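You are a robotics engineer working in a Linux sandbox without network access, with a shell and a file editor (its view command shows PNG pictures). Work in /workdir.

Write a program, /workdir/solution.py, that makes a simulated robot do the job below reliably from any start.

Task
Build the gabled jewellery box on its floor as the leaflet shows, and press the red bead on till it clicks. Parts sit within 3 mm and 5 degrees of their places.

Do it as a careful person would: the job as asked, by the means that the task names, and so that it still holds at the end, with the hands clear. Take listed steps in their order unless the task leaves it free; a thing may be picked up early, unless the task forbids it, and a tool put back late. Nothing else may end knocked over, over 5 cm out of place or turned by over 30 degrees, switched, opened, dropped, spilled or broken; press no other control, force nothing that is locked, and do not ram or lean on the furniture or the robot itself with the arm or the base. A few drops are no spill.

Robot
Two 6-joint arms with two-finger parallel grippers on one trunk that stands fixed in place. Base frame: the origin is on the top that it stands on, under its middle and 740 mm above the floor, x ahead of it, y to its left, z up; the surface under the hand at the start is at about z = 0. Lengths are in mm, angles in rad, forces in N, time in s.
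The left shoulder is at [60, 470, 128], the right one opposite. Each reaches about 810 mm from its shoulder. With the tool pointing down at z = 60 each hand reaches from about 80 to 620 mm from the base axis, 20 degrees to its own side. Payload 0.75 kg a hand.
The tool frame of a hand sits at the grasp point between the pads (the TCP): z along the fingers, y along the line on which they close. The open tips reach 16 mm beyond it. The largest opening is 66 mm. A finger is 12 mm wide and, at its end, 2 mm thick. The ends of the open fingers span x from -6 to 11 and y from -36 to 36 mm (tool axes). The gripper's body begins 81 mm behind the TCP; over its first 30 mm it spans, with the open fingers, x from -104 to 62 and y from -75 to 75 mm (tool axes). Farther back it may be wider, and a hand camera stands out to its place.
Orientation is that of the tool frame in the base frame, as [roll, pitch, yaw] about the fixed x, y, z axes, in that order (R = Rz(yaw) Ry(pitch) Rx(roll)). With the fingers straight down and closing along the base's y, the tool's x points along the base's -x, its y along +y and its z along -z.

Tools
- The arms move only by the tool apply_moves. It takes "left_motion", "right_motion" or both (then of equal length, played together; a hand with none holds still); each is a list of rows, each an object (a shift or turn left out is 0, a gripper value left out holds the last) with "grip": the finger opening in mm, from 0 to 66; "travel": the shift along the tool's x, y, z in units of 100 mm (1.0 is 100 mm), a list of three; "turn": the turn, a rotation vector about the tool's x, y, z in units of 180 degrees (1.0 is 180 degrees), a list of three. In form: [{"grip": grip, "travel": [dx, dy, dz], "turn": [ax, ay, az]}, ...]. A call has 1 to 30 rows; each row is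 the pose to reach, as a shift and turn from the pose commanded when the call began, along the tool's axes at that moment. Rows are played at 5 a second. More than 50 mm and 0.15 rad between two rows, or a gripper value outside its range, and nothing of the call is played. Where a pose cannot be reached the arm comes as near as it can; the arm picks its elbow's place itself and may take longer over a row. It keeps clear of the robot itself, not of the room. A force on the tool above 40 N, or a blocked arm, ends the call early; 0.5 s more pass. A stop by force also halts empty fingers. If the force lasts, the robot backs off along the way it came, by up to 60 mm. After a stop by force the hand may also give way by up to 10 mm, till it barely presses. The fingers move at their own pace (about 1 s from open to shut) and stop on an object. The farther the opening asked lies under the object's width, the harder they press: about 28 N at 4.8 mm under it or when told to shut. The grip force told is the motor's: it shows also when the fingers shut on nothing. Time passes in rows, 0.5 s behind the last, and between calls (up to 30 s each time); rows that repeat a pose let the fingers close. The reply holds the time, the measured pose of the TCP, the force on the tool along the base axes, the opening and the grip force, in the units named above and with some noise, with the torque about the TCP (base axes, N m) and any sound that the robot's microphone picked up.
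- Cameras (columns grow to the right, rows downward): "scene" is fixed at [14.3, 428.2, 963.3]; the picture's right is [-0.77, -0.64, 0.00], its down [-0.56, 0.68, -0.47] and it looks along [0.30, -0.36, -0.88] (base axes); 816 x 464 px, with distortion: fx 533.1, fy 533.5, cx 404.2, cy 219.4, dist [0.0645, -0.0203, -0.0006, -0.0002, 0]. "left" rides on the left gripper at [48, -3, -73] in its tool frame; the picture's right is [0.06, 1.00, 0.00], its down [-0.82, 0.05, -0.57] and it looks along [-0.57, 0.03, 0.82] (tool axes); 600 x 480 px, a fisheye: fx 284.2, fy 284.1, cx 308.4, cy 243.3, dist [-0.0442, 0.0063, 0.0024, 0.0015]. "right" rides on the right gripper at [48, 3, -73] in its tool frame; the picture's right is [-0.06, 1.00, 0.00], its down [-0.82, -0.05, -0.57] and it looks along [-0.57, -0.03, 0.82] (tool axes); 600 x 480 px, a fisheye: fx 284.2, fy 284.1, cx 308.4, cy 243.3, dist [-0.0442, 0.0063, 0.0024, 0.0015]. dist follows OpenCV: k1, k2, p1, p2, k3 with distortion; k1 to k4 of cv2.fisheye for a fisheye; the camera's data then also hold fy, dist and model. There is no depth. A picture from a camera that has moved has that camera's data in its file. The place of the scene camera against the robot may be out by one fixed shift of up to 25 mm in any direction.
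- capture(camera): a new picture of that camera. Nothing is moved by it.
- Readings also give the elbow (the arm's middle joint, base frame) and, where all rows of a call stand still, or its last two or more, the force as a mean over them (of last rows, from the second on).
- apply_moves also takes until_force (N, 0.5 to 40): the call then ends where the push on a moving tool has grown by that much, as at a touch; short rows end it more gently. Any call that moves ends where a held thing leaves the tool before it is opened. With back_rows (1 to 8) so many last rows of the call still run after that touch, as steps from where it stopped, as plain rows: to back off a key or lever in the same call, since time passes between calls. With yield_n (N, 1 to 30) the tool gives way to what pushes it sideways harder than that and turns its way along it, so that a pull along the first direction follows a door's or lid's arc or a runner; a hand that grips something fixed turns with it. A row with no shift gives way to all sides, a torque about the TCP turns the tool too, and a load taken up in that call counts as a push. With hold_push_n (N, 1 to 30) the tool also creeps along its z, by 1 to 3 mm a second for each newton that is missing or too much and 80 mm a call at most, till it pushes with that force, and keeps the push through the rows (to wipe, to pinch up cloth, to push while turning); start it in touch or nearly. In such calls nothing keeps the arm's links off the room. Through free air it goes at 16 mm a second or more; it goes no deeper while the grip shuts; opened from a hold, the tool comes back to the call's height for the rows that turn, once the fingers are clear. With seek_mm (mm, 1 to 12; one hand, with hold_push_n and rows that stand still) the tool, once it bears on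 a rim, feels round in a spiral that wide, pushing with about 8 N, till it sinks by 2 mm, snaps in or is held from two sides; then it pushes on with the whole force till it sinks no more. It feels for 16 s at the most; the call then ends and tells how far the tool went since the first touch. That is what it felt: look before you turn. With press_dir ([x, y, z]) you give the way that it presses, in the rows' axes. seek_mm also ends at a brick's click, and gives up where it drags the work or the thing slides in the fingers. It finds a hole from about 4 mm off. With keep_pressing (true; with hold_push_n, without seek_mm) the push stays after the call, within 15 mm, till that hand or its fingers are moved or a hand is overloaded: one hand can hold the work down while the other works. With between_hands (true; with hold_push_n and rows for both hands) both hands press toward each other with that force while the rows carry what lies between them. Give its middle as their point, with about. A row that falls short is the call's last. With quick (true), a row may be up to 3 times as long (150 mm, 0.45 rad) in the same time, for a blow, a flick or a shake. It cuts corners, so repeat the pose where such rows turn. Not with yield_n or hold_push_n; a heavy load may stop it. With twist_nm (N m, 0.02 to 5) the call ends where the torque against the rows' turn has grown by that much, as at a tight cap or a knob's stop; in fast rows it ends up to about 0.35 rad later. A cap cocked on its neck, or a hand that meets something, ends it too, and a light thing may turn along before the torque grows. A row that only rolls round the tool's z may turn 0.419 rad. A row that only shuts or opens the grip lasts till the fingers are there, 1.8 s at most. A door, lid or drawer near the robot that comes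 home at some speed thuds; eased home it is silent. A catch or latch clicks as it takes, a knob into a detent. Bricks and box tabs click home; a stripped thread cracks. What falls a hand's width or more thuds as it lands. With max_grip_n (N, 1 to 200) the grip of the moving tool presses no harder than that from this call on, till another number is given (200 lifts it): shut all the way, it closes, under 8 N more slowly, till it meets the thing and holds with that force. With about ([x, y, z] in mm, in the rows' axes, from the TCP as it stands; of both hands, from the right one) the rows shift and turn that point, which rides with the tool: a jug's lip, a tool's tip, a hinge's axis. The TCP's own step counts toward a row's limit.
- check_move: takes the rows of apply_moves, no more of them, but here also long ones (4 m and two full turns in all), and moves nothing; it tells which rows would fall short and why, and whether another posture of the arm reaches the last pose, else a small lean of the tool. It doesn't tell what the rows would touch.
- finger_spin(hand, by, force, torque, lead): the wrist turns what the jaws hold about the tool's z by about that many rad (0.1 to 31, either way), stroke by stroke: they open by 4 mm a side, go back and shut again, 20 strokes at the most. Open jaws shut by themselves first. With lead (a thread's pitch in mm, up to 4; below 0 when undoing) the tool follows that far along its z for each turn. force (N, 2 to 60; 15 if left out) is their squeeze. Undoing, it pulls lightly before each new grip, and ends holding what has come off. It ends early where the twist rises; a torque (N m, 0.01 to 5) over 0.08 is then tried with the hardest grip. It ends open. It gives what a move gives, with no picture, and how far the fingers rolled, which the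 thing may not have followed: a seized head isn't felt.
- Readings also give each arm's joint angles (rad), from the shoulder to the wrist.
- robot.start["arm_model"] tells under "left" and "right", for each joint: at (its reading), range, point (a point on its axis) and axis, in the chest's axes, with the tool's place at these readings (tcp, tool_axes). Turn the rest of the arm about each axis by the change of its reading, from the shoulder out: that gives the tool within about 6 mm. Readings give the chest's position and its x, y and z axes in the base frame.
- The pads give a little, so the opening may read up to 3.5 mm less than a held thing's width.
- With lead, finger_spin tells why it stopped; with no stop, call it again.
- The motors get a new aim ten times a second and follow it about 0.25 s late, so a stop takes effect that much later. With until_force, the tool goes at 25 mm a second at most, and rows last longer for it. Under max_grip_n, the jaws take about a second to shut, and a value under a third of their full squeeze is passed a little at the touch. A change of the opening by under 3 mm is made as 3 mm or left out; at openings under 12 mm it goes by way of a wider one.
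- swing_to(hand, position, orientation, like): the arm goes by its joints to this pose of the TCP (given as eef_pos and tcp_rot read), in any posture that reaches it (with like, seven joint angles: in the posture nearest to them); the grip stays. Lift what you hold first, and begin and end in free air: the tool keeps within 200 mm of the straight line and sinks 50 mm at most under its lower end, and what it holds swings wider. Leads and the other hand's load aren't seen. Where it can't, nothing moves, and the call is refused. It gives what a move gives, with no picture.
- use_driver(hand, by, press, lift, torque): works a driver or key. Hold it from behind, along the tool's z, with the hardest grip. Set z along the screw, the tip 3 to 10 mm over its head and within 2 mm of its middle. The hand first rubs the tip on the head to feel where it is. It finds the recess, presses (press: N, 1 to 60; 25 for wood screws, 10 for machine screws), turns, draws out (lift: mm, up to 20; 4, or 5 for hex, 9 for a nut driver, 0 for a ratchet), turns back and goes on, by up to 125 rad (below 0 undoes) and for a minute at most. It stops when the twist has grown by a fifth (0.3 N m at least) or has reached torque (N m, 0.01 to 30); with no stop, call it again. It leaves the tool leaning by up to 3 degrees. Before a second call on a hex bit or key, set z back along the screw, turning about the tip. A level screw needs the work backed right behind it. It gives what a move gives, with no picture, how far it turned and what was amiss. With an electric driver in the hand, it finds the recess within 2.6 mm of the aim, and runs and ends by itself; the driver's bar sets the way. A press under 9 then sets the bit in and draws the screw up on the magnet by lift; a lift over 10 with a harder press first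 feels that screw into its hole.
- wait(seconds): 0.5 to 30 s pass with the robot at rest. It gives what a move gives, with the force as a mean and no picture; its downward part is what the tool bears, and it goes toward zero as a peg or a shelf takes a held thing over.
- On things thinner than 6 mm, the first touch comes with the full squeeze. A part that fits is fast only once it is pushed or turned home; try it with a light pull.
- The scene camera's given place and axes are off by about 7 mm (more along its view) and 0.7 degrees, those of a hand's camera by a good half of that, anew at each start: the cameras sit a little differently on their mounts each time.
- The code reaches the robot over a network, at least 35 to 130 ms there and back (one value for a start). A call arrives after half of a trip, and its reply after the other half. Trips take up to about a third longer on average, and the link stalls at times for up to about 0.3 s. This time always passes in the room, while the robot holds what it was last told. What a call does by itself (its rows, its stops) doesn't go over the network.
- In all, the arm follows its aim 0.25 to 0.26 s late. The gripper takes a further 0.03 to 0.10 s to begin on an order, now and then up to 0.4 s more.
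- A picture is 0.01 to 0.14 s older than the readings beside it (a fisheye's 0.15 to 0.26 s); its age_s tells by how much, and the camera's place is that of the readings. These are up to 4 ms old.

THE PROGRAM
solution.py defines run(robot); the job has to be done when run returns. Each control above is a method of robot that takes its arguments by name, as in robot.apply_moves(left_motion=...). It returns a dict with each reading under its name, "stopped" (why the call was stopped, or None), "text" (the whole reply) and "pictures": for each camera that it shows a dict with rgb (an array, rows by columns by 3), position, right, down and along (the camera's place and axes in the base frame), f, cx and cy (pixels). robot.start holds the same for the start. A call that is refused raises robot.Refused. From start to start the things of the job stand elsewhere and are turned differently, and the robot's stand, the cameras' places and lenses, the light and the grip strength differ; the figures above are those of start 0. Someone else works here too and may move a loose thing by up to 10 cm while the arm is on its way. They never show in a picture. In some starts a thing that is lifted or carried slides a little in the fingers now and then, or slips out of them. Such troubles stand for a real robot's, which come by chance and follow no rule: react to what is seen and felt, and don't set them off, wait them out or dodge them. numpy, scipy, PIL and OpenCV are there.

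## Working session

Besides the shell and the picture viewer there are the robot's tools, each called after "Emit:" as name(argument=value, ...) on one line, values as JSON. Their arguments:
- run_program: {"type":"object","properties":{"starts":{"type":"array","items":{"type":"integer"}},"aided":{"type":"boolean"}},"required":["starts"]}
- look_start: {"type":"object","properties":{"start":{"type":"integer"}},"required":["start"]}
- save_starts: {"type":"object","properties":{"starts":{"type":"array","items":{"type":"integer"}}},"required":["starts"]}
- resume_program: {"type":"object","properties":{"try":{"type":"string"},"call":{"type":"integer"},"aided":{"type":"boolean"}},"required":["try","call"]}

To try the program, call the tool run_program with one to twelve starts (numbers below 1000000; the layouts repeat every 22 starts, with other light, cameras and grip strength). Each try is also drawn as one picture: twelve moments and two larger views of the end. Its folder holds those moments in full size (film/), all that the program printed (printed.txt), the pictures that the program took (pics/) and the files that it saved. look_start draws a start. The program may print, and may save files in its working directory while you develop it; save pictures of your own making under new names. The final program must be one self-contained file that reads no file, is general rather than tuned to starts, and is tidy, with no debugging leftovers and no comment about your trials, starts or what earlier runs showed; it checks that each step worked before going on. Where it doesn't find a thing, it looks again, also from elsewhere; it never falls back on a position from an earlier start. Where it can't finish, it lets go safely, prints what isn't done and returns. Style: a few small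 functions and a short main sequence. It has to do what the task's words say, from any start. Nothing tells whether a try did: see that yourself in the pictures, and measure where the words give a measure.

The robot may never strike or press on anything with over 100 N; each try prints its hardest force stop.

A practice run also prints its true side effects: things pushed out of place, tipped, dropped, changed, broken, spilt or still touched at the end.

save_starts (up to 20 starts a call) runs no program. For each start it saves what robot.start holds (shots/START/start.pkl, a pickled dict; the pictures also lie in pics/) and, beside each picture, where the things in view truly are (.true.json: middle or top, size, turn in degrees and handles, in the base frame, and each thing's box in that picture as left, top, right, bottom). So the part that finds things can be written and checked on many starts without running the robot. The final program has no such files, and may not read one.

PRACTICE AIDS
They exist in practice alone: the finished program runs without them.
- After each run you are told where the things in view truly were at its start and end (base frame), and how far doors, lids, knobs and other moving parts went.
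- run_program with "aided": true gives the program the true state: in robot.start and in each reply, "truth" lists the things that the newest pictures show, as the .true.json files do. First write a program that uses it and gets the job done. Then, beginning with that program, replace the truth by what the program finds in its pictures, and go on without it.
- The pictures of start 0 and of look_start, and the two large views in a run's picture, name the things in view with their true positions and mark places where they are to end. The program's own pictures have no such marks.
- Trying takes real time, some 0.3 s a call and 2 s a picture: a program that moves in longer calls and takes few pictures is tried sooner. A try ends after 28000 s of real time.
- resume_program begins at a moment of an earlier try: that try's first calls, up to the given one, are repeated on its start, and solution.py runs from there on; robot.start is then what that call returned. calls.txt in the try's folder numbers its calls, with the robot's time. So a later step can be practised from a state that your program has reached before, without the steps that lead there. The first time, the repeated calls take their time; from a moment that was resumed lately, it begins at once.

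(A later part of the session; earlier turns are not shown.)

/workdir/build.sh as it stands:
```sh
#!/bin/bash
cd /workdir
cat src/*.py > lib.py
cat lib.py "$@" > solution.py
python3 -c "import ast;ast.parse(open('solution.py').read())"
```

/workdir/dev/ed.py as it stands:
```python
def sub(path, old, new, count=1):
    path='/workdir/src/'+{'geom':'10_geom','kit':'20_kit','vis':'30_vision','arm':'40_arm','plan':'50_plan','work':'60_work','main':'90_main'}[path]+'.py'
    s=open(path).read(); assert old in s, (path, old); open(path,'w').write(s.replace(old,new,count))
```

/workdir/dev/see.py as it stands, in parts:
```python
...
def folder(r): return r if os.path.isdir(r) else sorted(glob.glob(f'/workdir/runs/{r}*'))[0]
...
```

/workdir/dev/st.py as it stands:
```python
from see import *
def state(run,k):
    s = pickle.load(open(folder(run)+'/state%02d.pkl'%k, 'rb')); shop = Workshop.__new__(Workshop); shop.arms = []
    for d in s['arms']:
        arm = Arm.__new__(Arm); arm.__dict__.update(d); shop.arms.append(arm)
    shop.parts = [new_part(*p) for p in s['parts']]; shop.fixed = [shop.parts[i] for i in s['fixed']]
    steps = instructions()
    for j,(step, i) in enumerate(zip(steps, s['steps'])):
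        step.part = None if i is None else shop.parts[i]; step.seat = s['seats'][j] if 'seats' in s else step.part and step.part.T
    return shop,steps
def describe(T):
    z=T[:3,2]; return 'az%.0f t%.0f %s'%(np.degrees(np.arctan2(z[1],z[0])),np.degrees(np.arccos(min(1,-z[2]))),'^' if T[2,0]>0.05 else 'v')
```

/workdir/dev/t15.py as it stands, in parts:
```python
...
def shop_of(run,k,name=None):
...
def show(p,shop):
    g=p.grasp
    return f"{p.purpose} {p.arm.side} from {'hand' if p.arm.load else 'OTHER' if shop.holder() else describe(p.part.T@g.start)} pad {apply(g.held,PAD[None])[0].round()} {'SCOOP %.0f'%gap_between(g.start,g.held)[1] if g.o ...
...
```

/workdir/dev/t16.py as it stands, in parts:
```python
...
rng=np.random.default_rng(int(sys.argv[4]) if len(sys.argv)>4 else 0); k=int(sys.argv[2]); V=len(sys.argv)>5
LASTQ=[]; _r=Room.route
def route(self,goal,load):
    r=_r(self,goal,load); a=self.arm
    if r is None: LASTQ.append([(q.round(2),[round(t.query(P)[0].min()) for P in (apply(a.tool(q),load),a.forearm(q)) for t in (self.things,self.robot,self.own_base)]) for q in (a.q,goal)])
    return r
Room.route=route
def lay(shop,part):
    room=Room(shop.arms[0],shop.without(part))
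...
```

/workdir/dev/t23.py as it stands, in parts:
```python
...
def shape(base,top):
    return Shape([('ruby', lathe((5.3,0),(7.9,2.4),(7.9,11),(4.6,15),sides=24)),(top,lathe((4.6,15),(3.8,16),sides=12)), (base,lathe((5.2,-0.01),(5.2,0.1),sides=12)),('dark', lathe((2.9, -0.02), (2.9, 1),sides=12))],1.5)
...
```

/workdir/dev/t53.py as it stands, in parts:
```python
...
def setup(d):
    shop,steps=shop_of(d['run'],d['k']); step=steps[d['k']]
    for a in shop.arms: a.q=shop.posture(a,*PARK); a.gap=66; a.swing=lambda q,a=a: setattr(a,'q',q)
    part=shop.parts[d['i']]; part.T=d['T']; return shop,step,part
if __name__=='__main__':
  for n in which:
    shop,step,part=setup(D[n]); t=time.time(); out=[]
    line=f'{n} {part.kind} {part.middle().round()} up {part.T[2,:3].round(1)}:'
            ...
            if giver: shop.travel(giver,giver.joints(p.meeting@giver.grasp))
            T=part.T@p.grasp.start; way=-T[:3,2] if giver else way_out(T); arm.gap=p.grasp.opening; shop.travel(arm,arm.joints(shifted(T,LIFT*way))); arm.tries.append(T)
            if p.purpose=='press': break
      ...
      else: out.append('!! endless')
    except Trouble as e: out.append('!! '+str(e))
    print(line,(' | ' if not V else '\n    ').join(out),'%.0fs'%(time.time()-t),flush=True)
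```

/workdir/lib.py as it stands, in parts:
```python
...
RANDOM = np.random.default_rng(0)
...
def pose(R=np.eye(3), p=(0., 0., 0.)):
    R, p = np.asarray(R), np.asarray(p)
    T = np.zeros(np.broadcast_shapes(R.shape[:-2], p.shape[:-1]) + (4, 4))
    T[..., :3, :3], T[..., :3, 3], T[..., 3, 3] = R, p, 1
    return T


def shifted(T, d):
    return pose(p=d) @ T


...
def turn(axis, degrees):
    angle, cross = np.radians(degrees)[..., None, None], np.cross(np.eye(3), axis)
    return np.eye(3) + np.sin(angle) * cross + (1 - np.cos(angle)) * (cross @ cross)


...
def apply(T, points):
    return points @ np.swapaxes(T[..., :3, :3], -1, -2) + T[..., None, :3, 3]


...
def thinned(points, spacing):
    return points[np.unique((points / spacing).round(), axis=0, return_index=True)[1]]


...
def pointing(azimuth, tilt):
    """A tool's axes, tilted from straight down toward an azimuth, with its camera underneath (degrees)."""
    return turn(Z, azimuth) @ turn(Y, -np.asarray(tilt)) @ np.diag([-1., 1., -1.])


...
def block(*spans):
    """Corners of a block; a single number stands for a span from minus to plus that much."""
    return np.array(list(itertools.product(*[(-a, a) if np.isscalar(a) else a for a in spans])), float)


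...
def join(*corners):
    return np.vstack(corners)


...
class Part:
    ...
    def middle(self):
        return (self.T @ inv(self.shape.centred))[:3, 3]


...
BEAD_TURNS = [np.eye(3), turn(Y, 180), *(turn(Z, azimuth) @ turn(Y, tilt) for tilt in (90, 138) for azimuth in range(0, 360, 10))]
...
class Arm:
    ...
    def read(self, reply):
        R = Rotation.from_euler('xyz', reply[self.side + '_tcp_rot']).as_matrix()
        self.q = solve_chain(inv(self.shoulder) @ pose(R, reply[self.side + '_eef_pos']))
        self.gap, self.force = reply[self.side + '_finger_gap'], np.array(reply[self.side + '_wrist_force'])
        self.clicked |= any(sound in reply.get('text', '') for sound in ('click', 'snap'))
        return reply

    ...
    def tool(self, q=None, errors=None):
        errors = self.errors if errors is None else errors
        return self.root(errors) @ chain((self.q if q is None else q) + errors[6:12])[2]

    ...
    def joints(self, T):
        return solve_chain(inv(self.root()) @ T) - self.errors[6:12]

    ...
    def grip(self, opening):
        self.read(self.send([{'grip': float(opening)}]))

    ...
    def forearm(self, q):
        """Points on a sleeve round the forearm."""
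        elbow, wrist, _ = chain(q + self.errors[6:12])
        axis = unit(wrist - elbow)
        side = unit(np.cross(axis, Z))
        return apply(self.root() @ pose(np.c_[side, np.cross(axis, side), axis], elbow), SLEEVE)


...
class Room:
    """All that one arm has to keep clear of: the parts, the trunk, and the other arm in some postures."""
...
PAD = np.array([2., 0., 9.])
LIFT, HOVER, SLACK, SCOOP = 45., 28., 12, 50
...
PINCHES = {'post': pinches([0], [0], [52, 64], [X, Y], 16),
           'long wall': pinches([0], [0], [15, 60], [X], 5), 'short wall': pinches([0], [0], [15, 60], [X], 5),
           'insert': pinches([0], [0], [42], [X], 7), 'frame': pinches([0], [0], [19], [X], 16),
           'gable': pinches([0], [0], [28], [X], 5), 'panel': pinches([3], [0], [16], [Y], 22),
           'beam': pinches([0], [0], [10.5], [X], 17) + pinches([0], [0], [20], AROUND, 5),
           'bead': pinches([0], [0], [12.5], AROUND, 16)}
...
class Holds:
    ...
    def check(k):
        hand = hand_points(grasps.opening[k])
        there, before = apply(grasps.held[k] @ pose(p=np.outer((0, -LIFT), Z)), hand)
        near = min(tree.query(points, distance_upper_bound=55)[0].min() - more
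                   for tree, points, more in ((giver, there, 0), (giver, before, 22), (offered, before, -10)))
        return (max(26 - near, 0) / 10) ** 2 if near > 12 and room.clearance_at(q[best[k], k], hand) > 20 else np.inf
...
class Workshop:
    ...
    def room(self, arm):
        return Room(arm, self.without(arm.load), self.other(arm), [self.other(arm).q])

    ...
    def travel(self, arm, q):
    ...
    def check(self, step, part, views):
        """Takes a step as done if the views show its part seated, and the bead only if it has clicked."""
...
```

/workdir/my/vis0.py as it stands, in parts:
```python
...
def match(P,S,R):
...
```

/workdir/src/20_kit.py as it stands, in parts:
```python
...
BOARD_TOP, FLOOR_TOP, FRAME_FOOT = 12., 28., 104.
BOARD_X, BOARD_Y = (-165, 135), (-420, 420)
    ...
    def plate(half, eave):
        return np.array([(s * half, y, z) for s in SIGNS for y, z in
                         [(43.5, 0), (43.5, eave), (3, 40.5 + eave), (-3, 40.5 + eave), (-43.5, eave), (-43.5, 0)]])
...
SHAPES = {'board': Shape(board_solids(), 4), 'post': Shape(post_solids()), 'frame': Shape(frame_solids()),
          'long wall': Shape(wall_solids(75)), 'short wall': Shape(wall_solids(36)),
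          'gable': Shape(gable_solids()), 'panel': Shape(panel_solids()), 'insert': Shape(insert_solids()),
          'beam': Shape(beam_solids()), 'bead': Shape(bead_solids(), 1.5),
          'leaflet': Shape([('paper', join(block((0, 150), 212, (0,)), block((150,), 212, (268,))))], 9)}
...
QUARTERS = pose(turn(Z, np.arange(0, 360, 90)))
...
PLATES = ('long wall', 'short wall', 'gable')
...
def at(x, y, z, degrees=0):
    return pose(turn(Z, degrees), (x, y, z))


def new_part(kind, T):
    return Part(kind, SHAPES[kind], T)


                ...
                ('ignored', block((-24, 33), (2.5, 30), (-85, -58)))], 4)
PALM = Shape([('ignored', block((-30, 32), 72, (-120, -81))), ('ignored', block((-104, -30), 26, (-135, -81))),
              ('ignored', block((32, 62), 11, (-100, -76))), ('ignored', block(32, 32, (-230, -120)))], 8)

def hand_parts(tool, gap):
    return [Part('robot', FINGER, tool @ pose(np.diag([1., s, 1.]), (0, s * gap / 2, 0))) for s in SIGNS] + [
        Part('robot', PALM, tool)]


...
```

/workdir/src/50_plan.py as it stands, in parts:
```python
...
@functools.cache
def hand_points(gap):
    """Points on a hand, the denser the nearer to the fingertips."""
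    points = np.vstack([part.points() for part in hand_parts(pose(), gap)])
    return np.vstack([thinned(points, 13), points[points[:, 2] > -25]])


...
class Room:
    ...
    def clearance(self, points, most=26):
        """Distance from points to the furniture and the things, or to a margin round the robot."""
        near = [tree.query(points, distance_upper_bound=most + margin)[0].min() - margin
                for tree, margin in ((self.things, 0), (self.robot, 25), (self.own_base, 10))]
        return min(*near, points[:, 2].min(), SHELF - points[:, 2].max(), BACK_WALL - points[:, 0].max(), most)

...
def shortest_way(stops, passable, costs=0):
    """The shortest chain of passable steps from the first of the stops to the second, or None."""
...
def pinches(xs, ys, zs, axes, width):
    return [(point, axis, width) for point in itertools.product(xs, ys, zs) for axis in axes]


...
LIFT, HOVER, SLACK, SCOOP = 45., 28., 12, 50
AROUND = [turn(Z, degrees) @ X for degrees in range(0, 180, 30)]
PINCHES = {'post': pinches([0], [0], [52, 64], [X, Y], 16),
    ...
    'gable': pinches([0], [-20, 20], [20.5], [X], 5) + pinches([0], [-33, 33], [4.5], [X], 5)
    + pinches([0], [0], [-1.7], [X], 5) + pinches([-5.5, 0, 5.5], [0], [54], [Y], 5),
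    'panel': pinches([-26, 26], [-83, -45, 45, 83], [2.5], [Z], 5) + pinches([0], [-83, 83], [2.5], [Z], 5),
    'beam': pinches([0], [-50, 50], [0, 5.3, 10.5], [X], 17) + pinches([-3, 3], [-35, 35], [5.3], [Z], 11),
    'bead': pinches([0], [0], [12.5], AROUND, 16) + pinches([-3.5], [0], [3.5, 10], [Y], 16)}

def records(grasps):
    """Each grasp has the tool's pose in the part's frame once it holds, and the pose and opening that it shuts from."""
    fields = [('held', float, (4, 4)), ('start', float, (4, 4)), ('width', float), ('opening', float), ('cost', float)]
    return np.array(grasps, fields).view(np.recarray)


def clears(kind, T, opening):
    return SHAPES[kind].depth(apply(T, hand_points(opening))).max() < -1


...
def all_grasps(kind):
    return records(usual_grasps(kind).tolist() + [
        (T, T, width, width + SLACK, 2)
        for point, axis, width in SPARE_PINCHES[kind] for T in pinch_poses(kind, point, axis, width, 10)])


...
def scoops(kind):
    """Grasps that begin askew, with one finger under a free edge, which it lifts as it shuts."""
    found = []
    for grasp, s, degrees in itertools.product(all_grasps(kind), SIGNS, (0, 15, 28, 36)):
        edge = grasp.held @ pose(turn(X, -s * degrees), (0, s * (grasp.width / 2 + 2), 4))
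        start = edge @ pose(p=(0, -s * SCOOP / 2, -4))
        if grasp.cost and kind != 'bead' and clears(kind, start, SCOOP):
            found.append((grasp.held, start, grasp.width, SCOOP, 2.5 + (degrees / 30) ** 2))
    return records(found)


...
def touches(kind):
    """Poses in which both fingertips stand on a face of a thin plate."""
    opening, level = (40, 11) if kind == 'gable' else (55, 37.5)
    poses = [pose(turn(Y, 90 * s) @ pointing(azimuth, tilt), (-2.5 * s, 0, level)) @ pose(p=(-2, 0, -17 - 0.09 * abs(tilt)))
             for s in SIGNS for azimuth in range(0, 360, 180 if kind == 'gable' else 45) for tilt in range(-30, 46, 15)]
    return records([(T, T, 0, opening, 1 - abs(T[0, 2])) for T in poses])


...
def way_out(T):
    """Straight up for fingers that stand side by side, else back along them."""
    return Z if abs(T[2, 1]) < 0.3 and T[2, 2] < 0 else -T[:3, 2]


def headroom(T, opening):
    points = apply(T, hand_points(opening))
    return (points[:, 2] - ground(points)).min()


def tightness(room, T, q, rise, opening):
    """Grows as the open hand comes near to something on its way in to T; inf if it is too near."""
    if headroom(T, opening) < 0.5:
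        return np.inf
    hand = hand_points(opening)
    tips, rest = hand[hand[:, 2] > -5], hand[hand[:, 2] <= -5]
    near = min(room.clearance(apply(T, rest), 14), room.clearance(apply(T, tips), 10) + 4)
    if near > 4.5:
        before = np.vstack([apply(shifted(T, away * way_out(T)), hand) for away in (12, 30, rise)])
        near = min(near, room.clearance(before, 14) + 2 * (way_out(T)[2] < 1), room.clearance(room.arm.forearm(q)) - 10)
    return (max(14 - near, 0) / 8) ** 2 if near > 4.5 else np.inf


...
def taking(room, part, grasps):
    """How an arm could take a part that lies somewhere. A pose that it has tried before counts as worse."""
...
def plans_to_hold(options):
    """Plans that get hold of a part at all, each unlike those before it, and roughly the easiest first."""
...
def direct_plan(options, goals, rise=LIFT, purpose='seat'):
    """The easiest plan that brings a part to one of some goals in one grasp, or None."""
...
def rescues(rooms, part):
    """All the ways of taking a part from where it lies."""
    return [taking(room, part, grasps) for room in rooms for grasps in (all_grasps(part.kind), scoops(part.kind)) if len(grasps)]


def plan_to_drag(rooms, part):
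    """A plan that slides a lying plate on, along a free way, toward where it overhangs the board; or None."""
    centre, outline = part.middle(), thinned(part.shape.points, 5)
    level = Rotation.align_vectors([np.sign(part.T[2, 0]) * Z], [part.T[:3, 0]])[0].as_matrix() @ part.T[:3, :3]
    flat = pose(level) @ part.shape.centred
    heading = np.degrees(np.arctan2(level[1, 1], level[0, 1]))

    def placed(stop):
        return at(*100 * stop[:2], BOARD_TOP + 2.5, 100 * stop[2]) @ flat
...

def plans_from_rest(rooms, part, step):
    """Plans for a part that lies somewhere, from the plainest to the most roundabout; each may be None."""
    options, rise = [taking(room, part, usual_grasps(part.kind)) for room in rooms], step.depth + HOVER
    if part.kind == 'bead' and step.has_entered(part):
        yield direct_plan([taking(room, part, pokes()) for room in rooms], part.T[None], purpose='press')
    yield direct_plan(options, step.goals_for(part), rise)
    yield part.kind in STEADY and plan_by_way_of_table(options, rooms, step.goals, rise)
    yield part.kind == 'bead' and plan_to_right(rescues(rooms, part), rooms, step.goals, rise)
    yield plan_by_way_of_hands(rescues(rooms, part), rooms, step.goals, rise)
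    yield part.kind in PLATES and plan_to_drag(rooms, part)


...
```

```bash
cd /workdir/dev && export OMP_NUM_THREADS=1 && cat > e1.py <<'E'
from ed import sub
sub('kit',"block((-30, 32), 72, (-120, -81))","block((-30, 32), 72, (-120, -75))")
sub('kit',"block(32, 32, (-230, -120)))], 8)","block(32, 32, (-230, -120)))], 6)")
sub('plan','''def hand_points(gap):
    """Points on a hand, the denser the nearer to the fingertips."""
    points = np.vstack([part.points() for part in hand_parts(pose(), gap)])
    return np.vstack([thinned(points, 13), points[points[:, 2] > -25]])
''','''def hand_points(gap, dense=25):
    """Points on a hand, which lie densely from the fingertips to so far behind the TCP."""
    points = np.vstack([part.points() for part in hand_parts(pose(), gap)])
    return np.vstack([thinned(points, 13), points[points[:, 2] > -dense]])
''')
sub('plan','''    points = apply(T, hand_points(opening))
    return (points[:, 2] - ground(points)).min()
''','''    points = apply(T, hand_points(opening, 85))
    return (points[:, 2] - ground(points)).min()
''')
sub('plan','''    if headroom(T, opening) < 0.5:
        return np.inf
    hand = hand_points(opening)
    tips, rest = hand[hand[:, 2] > -5], hand[hand[:, 2] <= -5]
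    near = min(room.clearance(apply(T, rest), 14), room.clearance(apply(T, tips), 10) + 4)
    if near > 4.5:
        before = np.vstack([apply(shifted(T, away * way_out(T)), hand) for away in (12, 30, rise)])
        near = min(near, room.clearance(before, 14) + 2 * (way_out(T)[2] < 1), room.clearance(room.arm.forearm(q)) - 10)
    return (max(14 - near, 0) / 8) ** 2 if near > 4.5 else np.inf
''','''    if headroom(T, opening) < -0.7:
        return np.inf
    hand = hand_points(opening, 85)
    tips, rest = hand[hand[:, 2] > -5], hand[hand[:, 2] <= -5]
    near = min(room.clearance(apply(T, rest), 14), room.clearance(apply(shifted(T, Z), tips), 10) + 3)
    if near > 4:
        before = np.vstack([apply(shifted(T, away * way_out(T)), hand_points(opening)) for away in (12, 30, rise)])
        near = min(near, room.clearance(before, 14) + 2 * (way_out(T)[2] < 1), room.clearance(room.arm.forearm(q)) - 10)
    return (max(14 - near, 0) / 8) ** 2 if near > 4 else np.inf
''')
sub('plan','''    for grasp, s, degrees in itertools.product(all_grasps(kind), SIGNS, (0, 15, 28, 36)):
        edge = grasp.held @ pose(turn(X, -s * degrees), (0, s * (grasp.width / 2 + 2), 4))
        start = edge @ pose(p=(0, -s * SCOOP / 2, -4))
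        if grasp.cost and kind != 'bead' and clears(kind, start, SCOOP):
            found.append((grasp.held, start, grasp.width, SCOOP, 2.5 + (degrees / 30) ** 2))
''','''    for grasp, s, (degrees, back) in itertools.product(all_grasps(kind), SIGNS, ASKEW):
        edge = grasp.held @ pose(turn(X, -s * degrees), (0, s * (grasp.width / 2 + 2), 4))
        start = edge @ pose(p=(0, -s * SCOOP / 2, -4 - back))
        if grasp.cost and kind != 'bead' and clears(kind, start, SCOOP):
            found.append((grasp.held @ pose(p=-back * Z), start, grasp.width, SCOOP, 2.5 + (degrees / 30) ** 2 + back / 4))
''')
sub('plan','''AROUND = [''','''ASKEW = ((0, 0), (15, 0), (26, 0), (33, 0), (33, 3), (42, 3))
AROUND = [''')
sub('plan',"""+ pinches([-5.5, 0, 5.5], [0], [54], [Y], 5),""","""+ pinches([-5.5, 0, 5.5], [0], [54], [Y], 5)
    + pinches([-5.5, 5.5], [0], [-8], [Y], 30),""")
sub('plan',"""pinches([0], [-50, 50], [0, 5.3, 10.5], [X], 17) + pinches([-3, 3], [-35, 35], [5.3], [Z], 11)""","""pinches([0], [-80, -45, 45, 80], [0, 5.3, 10.5], [X], 17) + pinches([-3, 3], [-80, -35, 35, 80], [5.3], [Z], 11)""")
sub('plan','''    """Poses in which both fingertips stand on a face of a thin plate."""
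    opening, level = (40, 11) if kind == 'gable' else (55, 37.5)
    poses = [pose(turn(Y, 90 * s) @ pointing(azimuth, tilt), (-2.5 * s, 0, level)) @ pose(p=(-2, 0, -17 - 0.09 * abs(tilt)))
             for s in SIGNS for azimuth in range(0, 360, 180 if kind == 'gable' else 45) for tilt in range(-30, 46, 15)]
    return records([(T, T, 0, opening, 1 - abs(T[0, 2])) for T in poses])
''','''    """Poses in which both fingertips stand on a long face of a plate or post."""
    half, level, opening, azimuths = TOUCHES[kind]
    found = []
    for side, azimuth, tilt in itertools.product(QUARTERS[::1 + (kind in PLATES)], azimuths, range(-30, 46, 15)):
        T = side @ pose(turn(Y, 90) @ pointing(azimuth, tilt), (-half, 0, level)) @ pose(p=(-2, 0, -17 - 0.09 * abs(tilt)))
        found.append((T, T, 0, opening, (tilt / 80) ** 2))
    return records(found)
''')
sub('plan','''

def records(grasps):''','''TOUCHES = {'post': (8, 38, 45, (90, 270)), 'gable': (2.5, 11, 40, (0, 180)),
           'long wall': (2.5, 37.5, 55, range(0, 360, 45)), 'short wall': (2.5, 37.5, 55, range(0, 360, 45))}


def records(grasps):''')
s=open('/workdir/src/50_plan.py').read(); a=s.index('def plan_to_drag'); b=s.index('def plans_from_rest')
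s=s[:a]+'''class Sliding:
    """Where a lying part can slide to. A stop gives its middle's x and y and its turn, in 100 mm and 100 degrees."""

    def __init__(self, room, part):
        axis = part.T[:3, np.abs(part.T[2, :3]).argmax()]
        level = Rotation.align_vectors([np.sign(axis[2]) * Z], [axis])[0].as_matrix() @ part.T[:3, :3]
        self.things, self.base, self.start = room.things, part.points()[:, 2].min(), np.r_[part.middle()[:2], 0] / 100
        flat = pose(level) @ part.shape.centred
        self.flat = shifted(flat, -apply(flat, part.shape.corners)[:, 2].min() * Z)
        self.outline = thinned(apply(self.flat, part.shape.points) * [1, 1, 0], 5)

    def ground(self, stop):
        return at(*100 * stop[:2], self.base, 100 * stop[2])

    def crowding(self, stop):
        return np.isfinite(self.things.query(apply(self.ground(stop), self.outline + 9 * Z), distance_upper_bound=7)[0]).sum()

    def passable(self, a, b):
        counts = [self.crowding(stop) for stop in np.linspace(a, b, int(10 * norm(b - a)) + 2)]
        return counts[-1] == 0 and (np.diff(counts) <= 2).all()

    def free(self, stops):
        """Those of some stops, the nearest first, at which the part would lie clear and borne."""
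        away = norm(stops - self.start, axis=1)
        borne = self.things.query(np.c_[100 * stops[:, :2], 0 * away + self.base])[0] < 4 + 100 * (self.base < 4)
        return [stops[k] for k in np.argsort(away) if away[k] > 0.08 and borne[k] and self.crowding(stops[k]) == 0]

    def around(self, reach):
        return self.free(self.start + RANDOM.uniform(-1, 1, (150, 3)) * RANDOM.uniform(0.2, 1, (150, 1)) * reach)

    def overhanging(self):
        """Stops at which a plate juts out over the board's front edge."""
        turns = (np.arange(0, 360, 45) - np.degrees(np.arctan2(*self.flat[1::-1, 1])) + 180) % 360 - 180
        return self.free(np.array([(BOARD_X[0] + max(-(self.outline @ turn(Z, degrees)[0]).min() - 22, 20), y, degrees)
                                   for degrees in turns if abs(degrees) < 100 for y in range(-300, 381, 20)]) / 100)


def plan_to_drag(rooms, part):
    """A plan that slides a lying part on, along a free way, toward where it can be taken; or None."""
    sliding, options = Sliding(rooms[0], part), [taking(room, part, touches(part.kind)) for room in rooms]
    detours = sliding.around((1.5, 2.5, 1))
    ends = sliding.overhanging()[:20] * (part.kind in PLATES)
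    if part.kind in ('post', 'gable') or sliding.base > BOARD_TOP + 4:
        ends = sliding.around((0.9, 0.9, 0.9))[:45:3] + ends
    for end in ends:
        way = shortest_way(np.array([sliding.start, end, *detours[::len(detours) // 20 + 1]]), sliding.passable)
        plan = way and direct_plan(options, sliding.ground(way[0])[None] @ sliding.flat, purpose='drag')
        if plan and any(plans_to_hold(rescues(rooms, new_part(part.kind, sliding.ground(end) @ sliding.flat)))):
            return plan
    return None


'''+s[b:]
open('/workdir/src/50_plan.py','w').write(s)
sub('plan',"yield part.kind in PLATES and plan_to_drag","yield part.kind in TOUCHES and plan_to_drag")
E
python3 e1.py && ../build.sh && python3 - <<'E'
import re
s=open('t53.py').read()
s=s.replace("part.T=d['T']; return","part.T=d['T']\n    if part.kind=='bead':\n        m=part.middle(); part.T=min([pose(R,m)@SHAPES['bead'].centred for R in BEAD_TURNS],key=lambda T:-T[:3,2]@d['T'][:3,2])\n    return")
open('t53.py','w').write(s)
E
(timeout 560 python3 t53.py drops1.pkl 12,20,23,30,42,46,47,62,68,69,70,71,81,93,94,95,130,141,142,143 > /tmp/r1b.txt 2>&1 & timeout 560 python3 t53.py drops2.pkl 12,14,17,18,46,63,66,104,105,135,136,138,140 > /tmp/r2b.txt 2>&1; wait); cat /tmp/r1b.txt /tmp/r2b.txt
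```

```text
12 long wall [ -83. -203.   25.] up [ 1. -0. -0.]: holdSr 5.9 | seatHl 1.4 6s
20 short wall [  -9. -120.   25.] up [-1.  -0.1  0.2]: holdSr 6.0 | seatHl 1.7 5s
23 short wall [ -70. -260.   25.] up [1. 0. 0.]: dragr 0.0 | holdSr 6.6 | holdHl 0.4 | seatHr 0.3 13s
30 gable [ -37. -128.   15.] up [ 1. -0.  0.]: holdr 3.5 | seatHl 1.0 5s
42 beam [-82.  -7.  21.] up [ 1.  0. -0.]: seatr 8.0 2s
46 bead [-434.  -72.    8.] up [-1.  0.  0.]: put downr 4.1 | put downl 3.5 | put downr 5.8 | seatl 1.5 16s
47 bead [-109.  449.    9.] up [-0.7  0.  -0.7]: put downl 3.8 | put downr 5.2 | put downr 4.3 | seatr 0.5 16s
62 long wall [50. 16. 31.] up [ 1. -0. -0.]: holdSl 4.6 | seatHr 0.6 4s
68 short wall [ -10. -193.   32.] up [ 0.9 -0.1  0.4]: !! the short wall is out of reach 1s
69 short wall [ -83. -248.   26.] up [ 1.  0. -0.]: holdSr 6.4 | holdHl 0.1 | seatHr 0.5 10s
70 short wall [ -12. -171.   34.] up [-0.9 -0.2  0.4]: holdSr 6.3 | holdHl 0.1 | seatHr 0.5 9s
71 short wall [ -25. -175.   30.] up [ 0.9 -0.3 -0.1]: holdSr 6.0 | holdHl 0.5 | seatHr 0.4 13s
81 gable [  13. -143.   15.] up [-1.  0.  0.]: holdSr 3.9 | holdHl 0.1 | holdHr 2.1 | holdHl 0.2 | holdHr 2.3 | holdHl 0.2 | holdHr 2.1 | holdHl 0.3 | !! endless 51s
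93 bead [-271.  -95.    8.] up [-1.  0.  0.]: put downr 4.2 | seatr 0.5 4s
94 bead [155.  43.   8.] up [-1.  0.  0.]: put downr 5.5 | put downr 3.9 | seatr 0.5 12s
95 bead [-137.   21.   20.] up [-1.  0.  0.]: put downr 3.4 | put downr 4.2 | seatr 0.5 12s
130 gable [   5. -158.   15.] up [1. 0. 0.]: holdSr 3.9 | holdHl 2.1 | seatHr 1.2 9s
141 bead [-116.  245.   20.] up [-1.  0.  0.]: put downl 4.4 | seatr 0.8 4s
142 bead [-354.  212.    8.] up [-1.  0.  0.]: !! the bead is out of reach 2s
143 bead [-59. 220.  20.] up [-1.  0.  0.]: put downl 4.3 | seatr 0.5 6s
12 long wall [ -78. -219.   26.] up [ 1.  0. -0.]: !! the long wall is out of reach 3s
14 long wall [87.  1. 23.] up [-1.   0.  -0.2]: !! the long wall is out of reach 0s
17 long wall [ -81. -177.   26.] up [-1. -0.  0.]: holdSr 6.4 | seatHl 0.7 6s
18 short wall [ -95. -189.   26.] up [ 1. -0. -0.]: holdSr 6.0 | seatHl 1.6 7s
46 bead [-114.  292.   20.] up [-1.  0.  0.]: put downl 4.3 | seatr 0.8 6s
63 long wall [-75. -94.  44.] up [-0.6 -0.   0.8]: holdr 1.8 | !! no clear way for the right arm 5s
66 short wall [  -0. -271.   15.] up [-1. -0. -0.]: !! the short wall is out of reach 0s
104 post [ 35. 126.  20.] up [-1.  0.  0.]: dragl 2.5 | holdl 3.5 | seatHr 0.6 8s
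105 long wall [37. -8. 31.] up [-1. -0.  0.]: dragr 2.4 | holdSr 7.3 | seatHl 0.9 7s
135 beam [-90.   7.  21.] up [-1.  0. -0.]: seatr 7.9 2s
136 beam [-101.   17.   21.] up [-1. -0. -0.]: seatr 7.8 4s
138 bead [145. -70.   8.] up [-1.  0.  0.]: !! the bead is out of reach 1s
140 bead [-52. 220.  20.] up [-1.  0.  0.]: put downl 4.7 | seatr 1.0 4s
```

```bash
cd /workdir/dev && export OMP_NUM_THREADS=1 && python3 - <<'E'
s=open('t53.py').read()
s=s.replace("if __name__=='__main__':","""_r=Room.route
def route(self,goal,load):
    r=_r(self,goal,load); a=self.arm
    if r is None and V: print('   NO ROUTE',a.side,'load' if a.load else '',[(q.round(2),a.tool(q)[:3,3].round(),[round(t.query(P)[0].min()) for P in (apply(a.tool(q),load),a.forearm(q)) for t in (self.things,self.robot,self.own_base)]) for q in (a.q,goal)])
    return r
Room.route=route
if __name__=='__main__':""")
open('t53.py','w').write(s)
E
(timeout 560 python3 t53.py drops1.pkl 81,22,142 v > /tmp/r1b.txt 2>&1 & timeout 560 python3 t53.py drops2.pkl 63,0,70,71,89 v > /tmp/r2b.txt 2>&1; wait); cat /tmp/r1b.txt /tmp/r2b.txt
```

```text
81 gable [  13. -143.   15.] up [-1.  0.  0.]: hold right from az48 t10 v pad [-6.  0. -8.] SCOOP 0  c3.91
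    hold left from OTHER pad [ 0.  0. 28.]   c0.13
    hold right from OTHER pad [ 6.  0. -8.]   c2.09
    hold left from OTHER pad [ 0.  0. 28.]   c0.15
    hold right from OTHER pad [ 6.  0. -8.]   c2.16
    hold left from OTHER pad [ 0.  0. 28.]   c0.07
    hold right from OTHER pad [ 6.  0. -8.]   c2.16
    hold left from OTHER pad [ 0.  0. 28.]   c0.18
    !! endless 54s
22 short wall [ -69. -314.   23.] up [-1.  -0.2 -0. ]: hold right from az84 t62 v pad [  0. -31.  70.] SCOOP 15  c3.12
    hold left from OTHER pad [ 0.  0. 15.]   c0.36
    seat right from OTHER pad [ 0.  0. 60.]  -> [  0. -80.  66.] az0 t0 v c0.52 10s
142 bead [-354.  212.    8.] up [-1.  0.  0.]: !! the bead is out of reach 2s
   NO ROUTE right  [(array([-0.05, -0.55,  1.93,  0.  ,  1.75, -0.05]), array([ -90., -411.,  271.]), [168, 413, 132, 332, 378, 206]), (array([ 1.36,  0.87,  1.13, -0.73,  2.12,  1.75]), array([-85., -39.,  82.]), [6, 88, 284, 94, 71, 171])]
63 long wall [-75. -94.  44.] up [-0.6 -0.   0.8]: hold right from az-65 t70 v pad [ 0.  0. 60.]   c1.80
    !! no clear way for the right arm 7s
0 post [-48. 195.  25.] up [-1.  0. -0.]: hold left from az179 t14 ^ pad [ 0.  0. 64.]   c0.50
    hold right from OTHER pad [ 0.  0. 10.]   c2.19
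    hold left from OTHER pad [ 0.  0. 52.]   c0.10
    hold right from OTHER pad [ 0.  0. 10.]   c2.14
    seat left from OTHER pad [ 0.  0. 64.]  -> [ 41. -80.  64.] az-90 t75 v c0.78 36s
70 short wall [ -93. -280.   23.] up [ 1.   0.1 -0.1]: hold right from az-73 t48 v pad [ 0. 34.  4.] SCOOP 33  c5.90
    hold left from OTHER pad [ 0.  0. 15.]   c0.48
    hold right from OTHER pad [ 0.  0. 60.]   c0.53
    seat right from hand pad [ 0.  0. 60.]  -> [  0. -80.  66.] az-0 t25 v c1.12 16s
71 short wall [  70. -105.   45.] up [-0.4  0.9 -0. ]: hold right from az-87 t26 v pad [ 0.  0. 60.]   c0.18
    hold left from OTHER pad [ 0.  0. 15.]   c0.32
    seat right from OTHER pad [ 0.  0. 60.]  -> [  0. -80.  66.] az0 t0 v c0.66 12s
89 panel [-53. 185.  23.] up [ 0.4  0.  -0.9]: hold left from az-142 t65 v pad [ 26. -83.   2.] SCOOP 0  c2.52
    seat right from OTHER pad [ 3.  0. 16.]  -> [-34.   0. 143.] az0 t35 v c0.66 7s
```

```bash
cd /workdir/dev && export OMP_NUM_THREADS=1 && cat > e1.py <<'E'
from ed import sub
sub('work','''        arm.tries.append(T)
''','')
sub('work','''        arm.grip(grasp.opening)
        self.travel(arm, arm.joints(shifted(planned @ grasp.start, LIFT * way)))
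''','''        arm.tries.append(planned @ grasp.start)
        arm.grip(grasp.opening)
        self.travel(arm, arm.joints(shifted(planned @ grasp.start, LIFT * way)))
''')
sub('plan','''        if any(arm is holds.arm and np.abs((start - T) * [25, 25, 25, 1]).max() < 8 for arm, T in found):
            continue
        if holds.check(k) < np.inf:
''','''        near = [T for arm, T in found if arm is holds.arm and norm((start - T) @ [*PAD, 1]) < 10]
        if len(near) < 4 and all(np.abs(start - T)[:3, :3].max() > 0.5 for T in near) and holds.check(k) < np.inf:
''')
sub('plan','''    for plan in plans[:10]:
        if plan.cost < plans[0].cost + 2.5 and direct_plan''','''    for plan in plans[:14]:
        if plan.cost < plans[0].cost + 3 and direct_plan''')
E
python3 e1.py && ../build.sh && sed -i 's/shop.travel(arm,arm.joints(shifted(T,LIFT\*way))); arm.tries.append(T)/arm.tries.append(T); shop.travel(arm,arm.joints(shifted(T,LIFT*way)))/' t53.py && (nohup python3 t53.py drops1.pkl > /tmp/r1.txt 2>&1 &) ; (nohup python3 t53.py drops2.pkl > /tmp/r2.txt 2>&1 &) ; cat > sum53.py <<'E'
import sys,re,collections
c=collections.defaultdict(collections.Counter)
for f in sys.argv[1:]:
  for l in open(f):
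    k=re.match(r'\d+ ([a-z ]+) \[',l).group(1); r=l.split(']: ')[1]
    c[k]['way' if 'no clear' in r else 'FAIL' if '!!' in r else 'drag' if 'drag' in r else 'scoop' if 'holdS' in r else 'hand' if 'H' in r else 'table' if 'put' in r else 'direct']+=1
    c[k]['H']+=r.count('H')
    if '!!' in r or r.count('|')>3: print(f[-5],l,end='')
for k in c: print(k,dict(c[k]))
E
sleep 570; wc -l /tmp/r?.txt
```

```text
   81 /tmp/r1.txt
   75 /tmp/r2.txt
  156 total
```

```bash
sleep 330; cd /workdir/dev; wc -l /tmp/r?.txt; python3 sum53.py /tmp/r1.txt /tmp/r2.txt
```

```text
  128 /tmp/r1.txt
  127 /tmp/r2.txt
  255 total
1 23 short wall [ -70. -260.   25.] up [1. 0. 0.]: dragr 0.0 | holdSr 4.5 | holdHl 1.3 | !! no clear way for the left arm 21s
1 35 gable [ -7. -20. 131.] up [-1. -0.  0.]: holdr 2.0 | holdHl 0.5 | holdHr 2.3 | holdHl 0.1 | holdHr 2.4 | holdHl 2.3 | seatHr 3.1 51s
1 68 short wall [ -10. -193.   32.] up [ 0.9 -0.1  0.4]: !! the short wall is out of reach 2s
1 81 gable [  13. -143.   15.] up [-1.  0.  0.]: holdr 3.3 | holdHl 0.2 | holdHr 2.1 | holdHl 0.3 | holdHr 2.1 | holdHl 0.4 | holdHr 2.1 | holdHl 0.2 | !! endless 58s
1 82 gable [  11. -247.   15.] up [-1.  0.  0.]: holdr 3.3 | holdHl 0.1 | holdHr 2.1 | holdHl 0.3 | holdHr 2.2 | holdHl 0.2 | holdHr 2.2 | holdHl 0.1 | !! endless 60s
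2 12 long wall [ -78. -219.   26.] up [ 1.  0. -0.]: !! the long wall is out of reach 4s
2 14 long wall [87.  1. 23.] up [-1.   0.  -0.2]: !! the long wall is out of reach 1s
2 21 short wall [ -18. -273.   23.] up [-1.  -0.   0.2]: holdSr 5.9 | holdHl 0.2 | !! no clear way for the left arm 5s
2 34 gable [  13. -149.   15.] up [-1.  0.  0.]: holdr 3.5 | holdHl 0.3 | holdHr 2.2 | holdHl 2.1 | seatHr 2.9 26s
2 35 gable [   4. -145.   15.] up [-1.  0.  0.]: holdSr 4.1 | holdHl 0.3 | holdHr 2.1 | holdHl 0.2 | holdHr 2.2 | holdHl 0.1 | holdHr 2.2 | holdHl 0.2 | !! endless 67s
2 63 long wall [-75. -94.  44.] up [-0.6 -0.   0.8]: holdr 1.8 | !! no clear way for the right arm 6s
2 66 short wall [  -0. -271.   15.] up [-1. -0. -0.]: !! the short wall is out of reach 1s
2 69 short wall [ -50. -266.   23.] up [-1.   0.2 -0. ]: holdSr 4.1 | holdHl 1.2 | holdHr 1.0 | holdHl 1.2 | !! no clear way for the left arm 33s
2 81 gable [  -8. -304.   19.] up [ 1.  -0.2 -0.2]: holdr 2.3 | holdHl 2.3 | holdHr 2.2 | holdHl 2.1 | seatHr 2.1 24s
2 82 gable [  82. -254.   15.] up [-1.  0.  0.]: holdr 3.4 | holdHl 0.4 | holdHr 2.2 | !! no clear way for the right arm 17s
2 83 gable [  -0. -280.   15.] up [ 1. -0.  0.]: holdr 3.5 | holdHl 0.4 | holdHr 2.1 | holdHl 0.2 | holdHr 2.2 | holdHl 0.2 | holdHr 2.1 | holdHl 0.2 | !! endless 53s
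2 95 post [  56. -118.   42.] up [-0.1  1.   0.1]: holdr 0.3 | !! the post is out of reach 9s
post {'direct': 23, 'H': 61, 'scoop': 5, 'hand': 42, 'FAIL': 1, 'drag': 1}
long wall {'scoop': 20, 'H': 22, 'hand': 2, 'direct': 10, 'FAIL': 2, 'way': 1, 'drag': 1}
short wall {'direct': 6, 'H': 44, 'scoop': 21, 'way': 3, 'FAIL': 2, 'hand': 4}
insert {'direct': 14, 'H': 7, 'hand': 2, 'scoop': 2}
frame {'direct': 18, 'H': 0}
gable {'hand': 23, 'H': 71, 'direct': 1, 'FAIL': 4, 'way': 1, 'scoop': 1}
panel {'direct': 13, 'H': 5, 'table': 7, 'scoop': 2, 'hand': 2}
beam {'direct': 12, 'H': 0}
bead {'table': 7, 'H': 0, 'direct': 2}
```

```bash
cd /workdir/dev && export OMP_NUM_THREADS=1 && cat > e1.py <<'E'
from ed import sub
sub('plan',"'gable': pinches([0], [0], [28], [X], 5), 'panel'","'gable': pinches([0], [0], [28], [X], 5) + pinches([0], [-15, 15], [25], [X], 5),\n           'panel'")
sub('plan',"6 * (width < PINCHES[kind][0][2]))","6 * (width < PINCHES[kind][0][2]) + abs(point[1]) / 10)")
E
python3 e1.py && ../build.sh && python3 - <<'E'
s=open('t53.py').read()
a=s.index("    try:\n      for it"); b=s.index("    print(line")
body=s[a:b].split('\n')[2:-3]
s=s[:a]+"    fails=0\n    for it in range(10):\n      try:\n"+'\n'.join(body)+"\n      except Trouble as e:\n        out.append('('+str(e)+')'); fails+=1\n        if fails>2: out.append('!!'); break\n    else: out.append('!! endless')\n"+s[b:]
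open('t53.py','w').write(s)
E
pkill -f t53.py; (timeout 560 python3 t53.py drops1.pkl 35,81,82 v > /tmp/r1b.txt 2>&1 & timeout 560 python3 t53.py drops2.pkl 35,83,95,63 v > /tmp/r2b.txt 2>&1; wait); cat /tmp/r1b.txt /tmp/r2b.txt
```

```text
35 gable [ -7. -20. 131.] up [-1. -0.  0.]: hold left from az-81 t40 v pad [-6.  0. 54.] SCOOP 0  c2.73
    seat right from OTHER pad [  0. -15.  25.]  -> [  0. -62. 138.] az-0 t75 v c4.68 19s
81 gable [  13. -143.   15.] up [-1.  0.  0.]: hold right from az48 t10 v pad [-6.  0. -8.]   c3.30
    hold left from OTHER pad [ 6.  0. 54.]   c2.06
    hold right from OTHER pad [ 0.  0. 28.]   c1.76
    hold left from OTHER pad [ 0. 33.  4.]   c2.35
    seat right from OTHER pad [ 0.  0. 28.]  -> [  0. -62. 138.] az-0 t65 v c1.15 24s
82 gable [  11. -247.   15.] up [-1.  0.  0.]: hold right from az95 t0 v pad [-6.  0. -8.]   c3.26
    hold left from OTHER pad [ 6.  0. 54.]   c2.12
    seat right from OTHER pad [ 0. 15. 25.]  -> [  0. -62. 138.] az-0 t80 ^ c6.60 13s
35 gable [   4. -145.   15.] up [-1.  0.  0.]: hold right from az-120 t10 v pad [-6.  0. -8.] SCOOP 0  c4.13
    hold left from OTHER pad [ 6.  0. 54.]   c2.14
    seat right from OTHER pad [  0. -15.  25.]  -> [  0. -62. 138.] az-0 t80 ^ c6.99 14s
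83 gable [  -0. -280.   15.] up [ 1. -0.  0.]: hold right from az-99 t0 v pad [ 6.  0. 54.]   c3.16
    hold left from OTHER pad [ 0. 33.  4.]   c2.06
    seat right from OTHER pad [ 0.  0. 28.]  -> [  0. -62. 138.] az-0 t85 ^ c4.29 12s
95 post [  56. -118.   42.] up [-0.1  1.   0.1]: hold right from az-78 t38 v pad [ 0.  0. 24.]   c2.02
    seat left from OTHER pad [ 0.  0. 64.]  -> [ 41. -80.  64.] az-90 t45 v c1.79 10s
   NO ROUTE right  [(array([-0.05, -0.55,  1.93,  0.  ,  1.75, -0.05]), array([ -90., -411.,  271.]), [168, 413, 132, 332, 378, 206]), (array([ 1.36,  0.87,  1.13, -0.73,  2.12,  1.75]), array([-85., -39.,  82.]), [6, 88, 284, 94, 71, 171])]
63 long wall [-75. -94.  44.] up [-0.6 -0.   0.8]: hold right from az-65 t70 v pad [ 0.  0. 60.]   c1.80
    (no clear way for the right arm)
    hold right from az165 t51 v pad [  0. -70.  70.]   c2.06
    seat left from OTHER pad [ 0.  0. 60.]  -> [-41.   0.  66.] az-90 t40 v c0.29 12s
```

```bash
cd /workdir/dev && export OMP_NUM_THREADS=1 && cat > e1.py <<'E'
from ed import sub
sub('plan',"""    tips, rest = hand[hand[:, 2] > -5], hand[hand[:, 2] <= -5]
""","""    tips, rest = np.vstack([hand[hand[:, 2] > -5] * [1, share, 1] for share in (1, 0.7, 0.4, 0.1)]), hand[hand[:, 2] <= -5]
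""")
sub('plan','''"""Grows as the open hand comes near to something on its way in to T; inf if it is too near."""''','''"""Grows as the hand comes near to something on its way in to T, or as it shuts there; inf if it is too near."""''')
E
python3 e1.py && ../build.sh && cat > tt.py <<'E'
from t15 import *
shop,steps=shop_of('045_start16',3,sorted(os.listdir(folder('045_start16')))[8]) if 0 else shop_of('045_start16',3,[f for f in sorted(os.listdir(folder('045_start16'))) if f.startswith('act')][-2])
part=[p for p in shop.parts if p.kind=='post' and p not in shop.fixed][0]; print(part.middle()); t=time.time(); print(show(shop.plan(steps[3],[part]),shop),time.time()-t)
shop,steps=shop_of('045_start8',4,'act0393.pkl')
for part in [p for p in shop.parts if p.kind=='long wall' and p not in shop.fixed]:
    print(part.middle()); t=time.time()
    try: print(show(shop.plan(steps[5],[part]),shop),time.time()-t)
    except Trouble as e: print(e)
E
python3 tt.py; (python3 t15.py 044_start27 > /tmp/a.txt & python3 t15.py 044_start30 > /tmp/b.txt; wait); cat /tmp/a.txt; tail -16 /tmp/b.txt; grep -h PLAN ../runs/044_start27/log.txt | cut -c12-130
```

```text
[ 69.51 189.97  27.42]
post 576 1008 1120 2.1s
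long wall 288 992 2692 1.4s
short wall 288 864 2296 1.2s
insert 64 222 440 0.5s
frame 56 152 284 0.8s
gable 432 960 3532 2.1s
panel 62 580 2299 0.9s
beam 306 1394 6724 3.4s
bead 156 732 0 0.5s
0 post seat left from az-90 t60 v pad [ 0.  0. 52.]  -> [ 41. -80.  64.] az-90 t60 v c0.14 0.2s ['0.1', '0.0']
1 post seat left from az0 t45 v pad [ 0.  0. 52.]  -> [-41. -80.  64.] az-90 t45 v c0.20 0.3s ['0.2', '0.2']
2 post seat left from az-90 t45 v pad [ 0.  0. 64.]  -> [41. 80. 64.] az-0 t45 v c0.18 0.1s ['0.2', '0.2']
3 post seat left from az90 t20 v pad [ 0.  0. 52.]  -> [-41.  80.  64.] az-90 t20 v c0.33 0.1s ['0.3', '0.3']
4 long wall seat right from az90 t40 v pad [ 0.  0. 60.]  -> [41.  0. 66.] az90 t40 v c0.03 0.2s ['0.2', '0.0']
5 long wall seat right from az90 t10 v pad [ 0.  0. 60.]  -> [-41.   0.  66.] az90 t10 v c0.03 0.2s ['0.0', '0.1']
6 short wall seat right from az-90 t15 v pad [ 0.  0. 60.]  -> [ 0. 80. 66.] az-0 t15 v c1.17 1.0s ['0.7', '1.2']
7 short wall seat right from az-90 t25 v pad [ 0.  0. 60.]  -> [  0. -80.  66.] az-0 t25 v c2.16 0.6s ['-', '0.2']
8 insert seat right from az29 t5 v pad [ 0.  0. 42.]  -> [ 0.  0. 54.] az90 t5 v c0.23 0.1s ['1.5', '0.2']
9 frame seat left from az-90 t45 v pad [ 0.  0. 19.]  -> [  0.   0. 116.] az-90 t45 v c0.03 0.0s ['0.0', '0.0']
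10 gable seat right from az-90 t65 v pad [ 0.  0. 28.]  -> [  0.  62. 138.] az-0 t65 v c0.86 0.9s ['0.8', '0.8']
11 gable seat right from az0 t0 v pad [ 0.  0. 28.]  -> [  0. -62. 138.] az0 t0 v c0.55 0.7s ['-', '0.5']
12 panel put down left from az-180 t9 v pad [ 3.  0. 16.]  -> [-30. 225.  24.] az30 t10 v c0.68 1.5s ['-', '0.3']
13 panel seat left from az-11 t12 v pad [ 3.  0. 16.]  -> [-34.   0. 143.] az0 t50 v c0.68 0.2s ['0.7', '0.1']
14 beam seat right from az150 t10 v pad [ 0.  0. 10.]  -> [  0.   0. 170.] az90 t10 v c1.61 0.3s ['1.1', '0.9']
15 bead hold left from az-56 t10 v pad [ 0.  0. 12.]   c0.35 93.0s ['-', '-']
0 post seat left from az-90 t75 v pad [ 0.  0. 52.]  -> [ 41. -80.  64.] az-90 t75 v c0.35 0.2s ['0.3', '0.0']
1 post seat left from az0 t55 v pad [ 0.  0. 64.]  -> [-41. -80.  64.] az-90 t55 v c0.24 0.3s ['0.2', '0.2']
2 post seat left from az-90 t45 v pad [ 0.  0. 64.]  -> [41. 80. 64.] az-0 t45 v c0.18 0.1s ['0.2', '0.2']
3 post seat left from az90 t20 v pad [ 0.  0. 52.]  -> [-41.  80.  64.] az-90 t20 v c0.33 0.1s ['0.3', '0.3']
4 long wall seat right from az90 t30 v pad [ 0.  0. 60.]  -> [41.  0. 66.] az90 t30 v c0.03 0.2s ['0.7', '0.0']
5 long wall seat right from az90 t15 v pad [ 0.  0. 60.]  -> [-41.   0.  66.] az90 t15 v c0.03 0.1s ['0.0', '0.1']
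6 short wall seat right from az90 t25 v pad [ 0.  0. 60.]  -> [ 0. 80. 66.] az-0 t25 v c1.79 1.1s ['1.2', '1.8']
7 short wall seat right from az-90 t10 v pad [ 0.  0. 60.]  -> [  0. -80.  66.] az-0 t10 v c0.18 0.1s ['-', '0.2']
8 insert seat right from az141 t10 v pad [ 0.  0. 42.]  -> [ 0.  0. 54.] az90 t10 v c0.31 0.2s ['2.0', '0.3']
9 frame seat left from az-90 t50 v pad [ 0.  0. 19.]  -> [  0.   0. 116.] az-90 t50 v c0.03 0.0s ['0.0', '0.0']
10 gable seat right from az90 t70 v pad [ 0.  0. 28.]  -> [  0.  62. 138.] az-0 t70 v c0.90 0.9s ['0.9', '0.9']
11 gable seat right from az0 t0 v pad [ 0.  0. 28.]  -> [  0. -62. 138.] az0 t0 v c0.60 0.8s ['-', '0.6']
12 panel put down left from az-179 t4 v pad [ 3.  0. 16.]  -> [-80. 200.  24.] az30 t5 v c0.83 2.8s ['-', '0.3']
13 panel seat left from az-0 t25 v pad [ 3.  0. 16.]  -> [-34.   0. 143.] az0 t70 v c0.48 0.1s ['0.4', '0.1']
14 beam seat right from az-0 t28 v pad [ 0.  0. 11.]  -> [  0.   0. 170.] az90 t20 v c1.65 0.5s ['1.2', '1.1']
15 bead hold left from az162 t5 v pad [ 0.  0. 13.]   c0.29 186.6s ['-', '-']
PLAN seat post left from [-79 382 60] az-90 t60 pad [0 0 52]  -> [41 -80 64] az-90 t60 cost 0.11 cpu 123
PLAN seat post left from [-21 382 60] az0 t45 pad [0 0 52]  -> [-41 -80 64] az-90 t45 cost 0.17 cpu 128
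PLAN seat post left from [37 382 60] az-90 t45 pad [0 0 64]  -> [41 80 64] az-0 t45 cost 0.15 cpu 134
PLAN seat post left from [95 382 60] az90 t20 pad [0 0 52]  -> [-41 80 64] az-90 t20 cost 0.30 cpu 139
PLAN seat long wall right from [-75 -205 50] az90 t40 pad [0 0 60]  -> [41 0 66] az90 t40 cost 0.00 cpu 146
PLAN seat long wall right from [-133 -205 50] az90 t10 pad [0 0 60]  -> [-41 0 66] az90 t10 cost 0.00 cpu 155
PLAN seat short wall right from [-75 -352 50] az-90 t15 pad [0 0 60]  -> [0 80 66] az-0 t15 cost 1.16 cpu 164
PLAN seat short wall right from [-133 -352 50] az-90 t25 pad [0 0 60]  -> [0 -80 66] az-0 t25 cost 1.84 cpu 174
PLAN seat insert right from [55 -211 38] az28 t5 pad [0 0 42]  -> [0 0 54] az90 t5 cost 0.20 cpu 196
PLAN seat frame left from [73 240 24] az-90 t40 pad [0 0 19]  -> [0 0 116] az-90 t40 cost 0.00 cpu 223
PLAN seat gable right from [70 -352 44] az90 t70 pad [0 0 28]  -> [0 62 138] az-0 t70 cost 0.83 cpu 245
PLAN seat gable right from [-5 -352 44] az0 t0 pad [0 0 28]  -> [0 -62 138] az0 t0 cost 0.53 cpu 255
PLAN put down panel left from [-36 240 25] az-180 t10 pad [3 0 16]  -> [-30 225 24] az30 t10 cost 0.66 cpu 293
PLAN seat panel right from [-29 225 25] az30 t55 pad [3 0 16]  -> [34 -0 143] az-0 t10 cost 0.25 cpu 305
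PLAN seat panel left from [-186 282 22] az-11 t12 pad [3 0 16]  -> [-34 0 143] az0 t50 cost 0.66 cpu 318
PLAN seat beam right from [-153 64 23] az155 t10 pad [0 0 10]  -> [0 0 170] az90 t10 cost 1.06 cpu 342
PLAN seat bead left from [-120 409 20] az-90 t30 pad [0 0 12]  -> [0 0 180] az-60 t30 cost 1.35 cpu 359
PLAN press bead right from [-1 -0 180] az60 t10 pad [-1 -1 24]  -> [-1 -0 180] az60 t10 cost 0.33 cpu 373Traceback (most recent call last):
  File "/workdir/dev/tt.py", line 3, in <module>
    part=[p for p in shop.parts if p.kind=='post' and p not in shop.fixed][0]; print(part.middle()); t=time.time(); print(show(shop.plan(steps[3],[part]),shop),time.time()-t)
                                                                                                                               ~~~~~~~~~^^^^^^^^^^^^^^^^^
  File "/workdir/lib.py", line 2087, in plan
    raise Lost(parts[0], 'is out of reach')
lib.Lost: the post is out of reach
```

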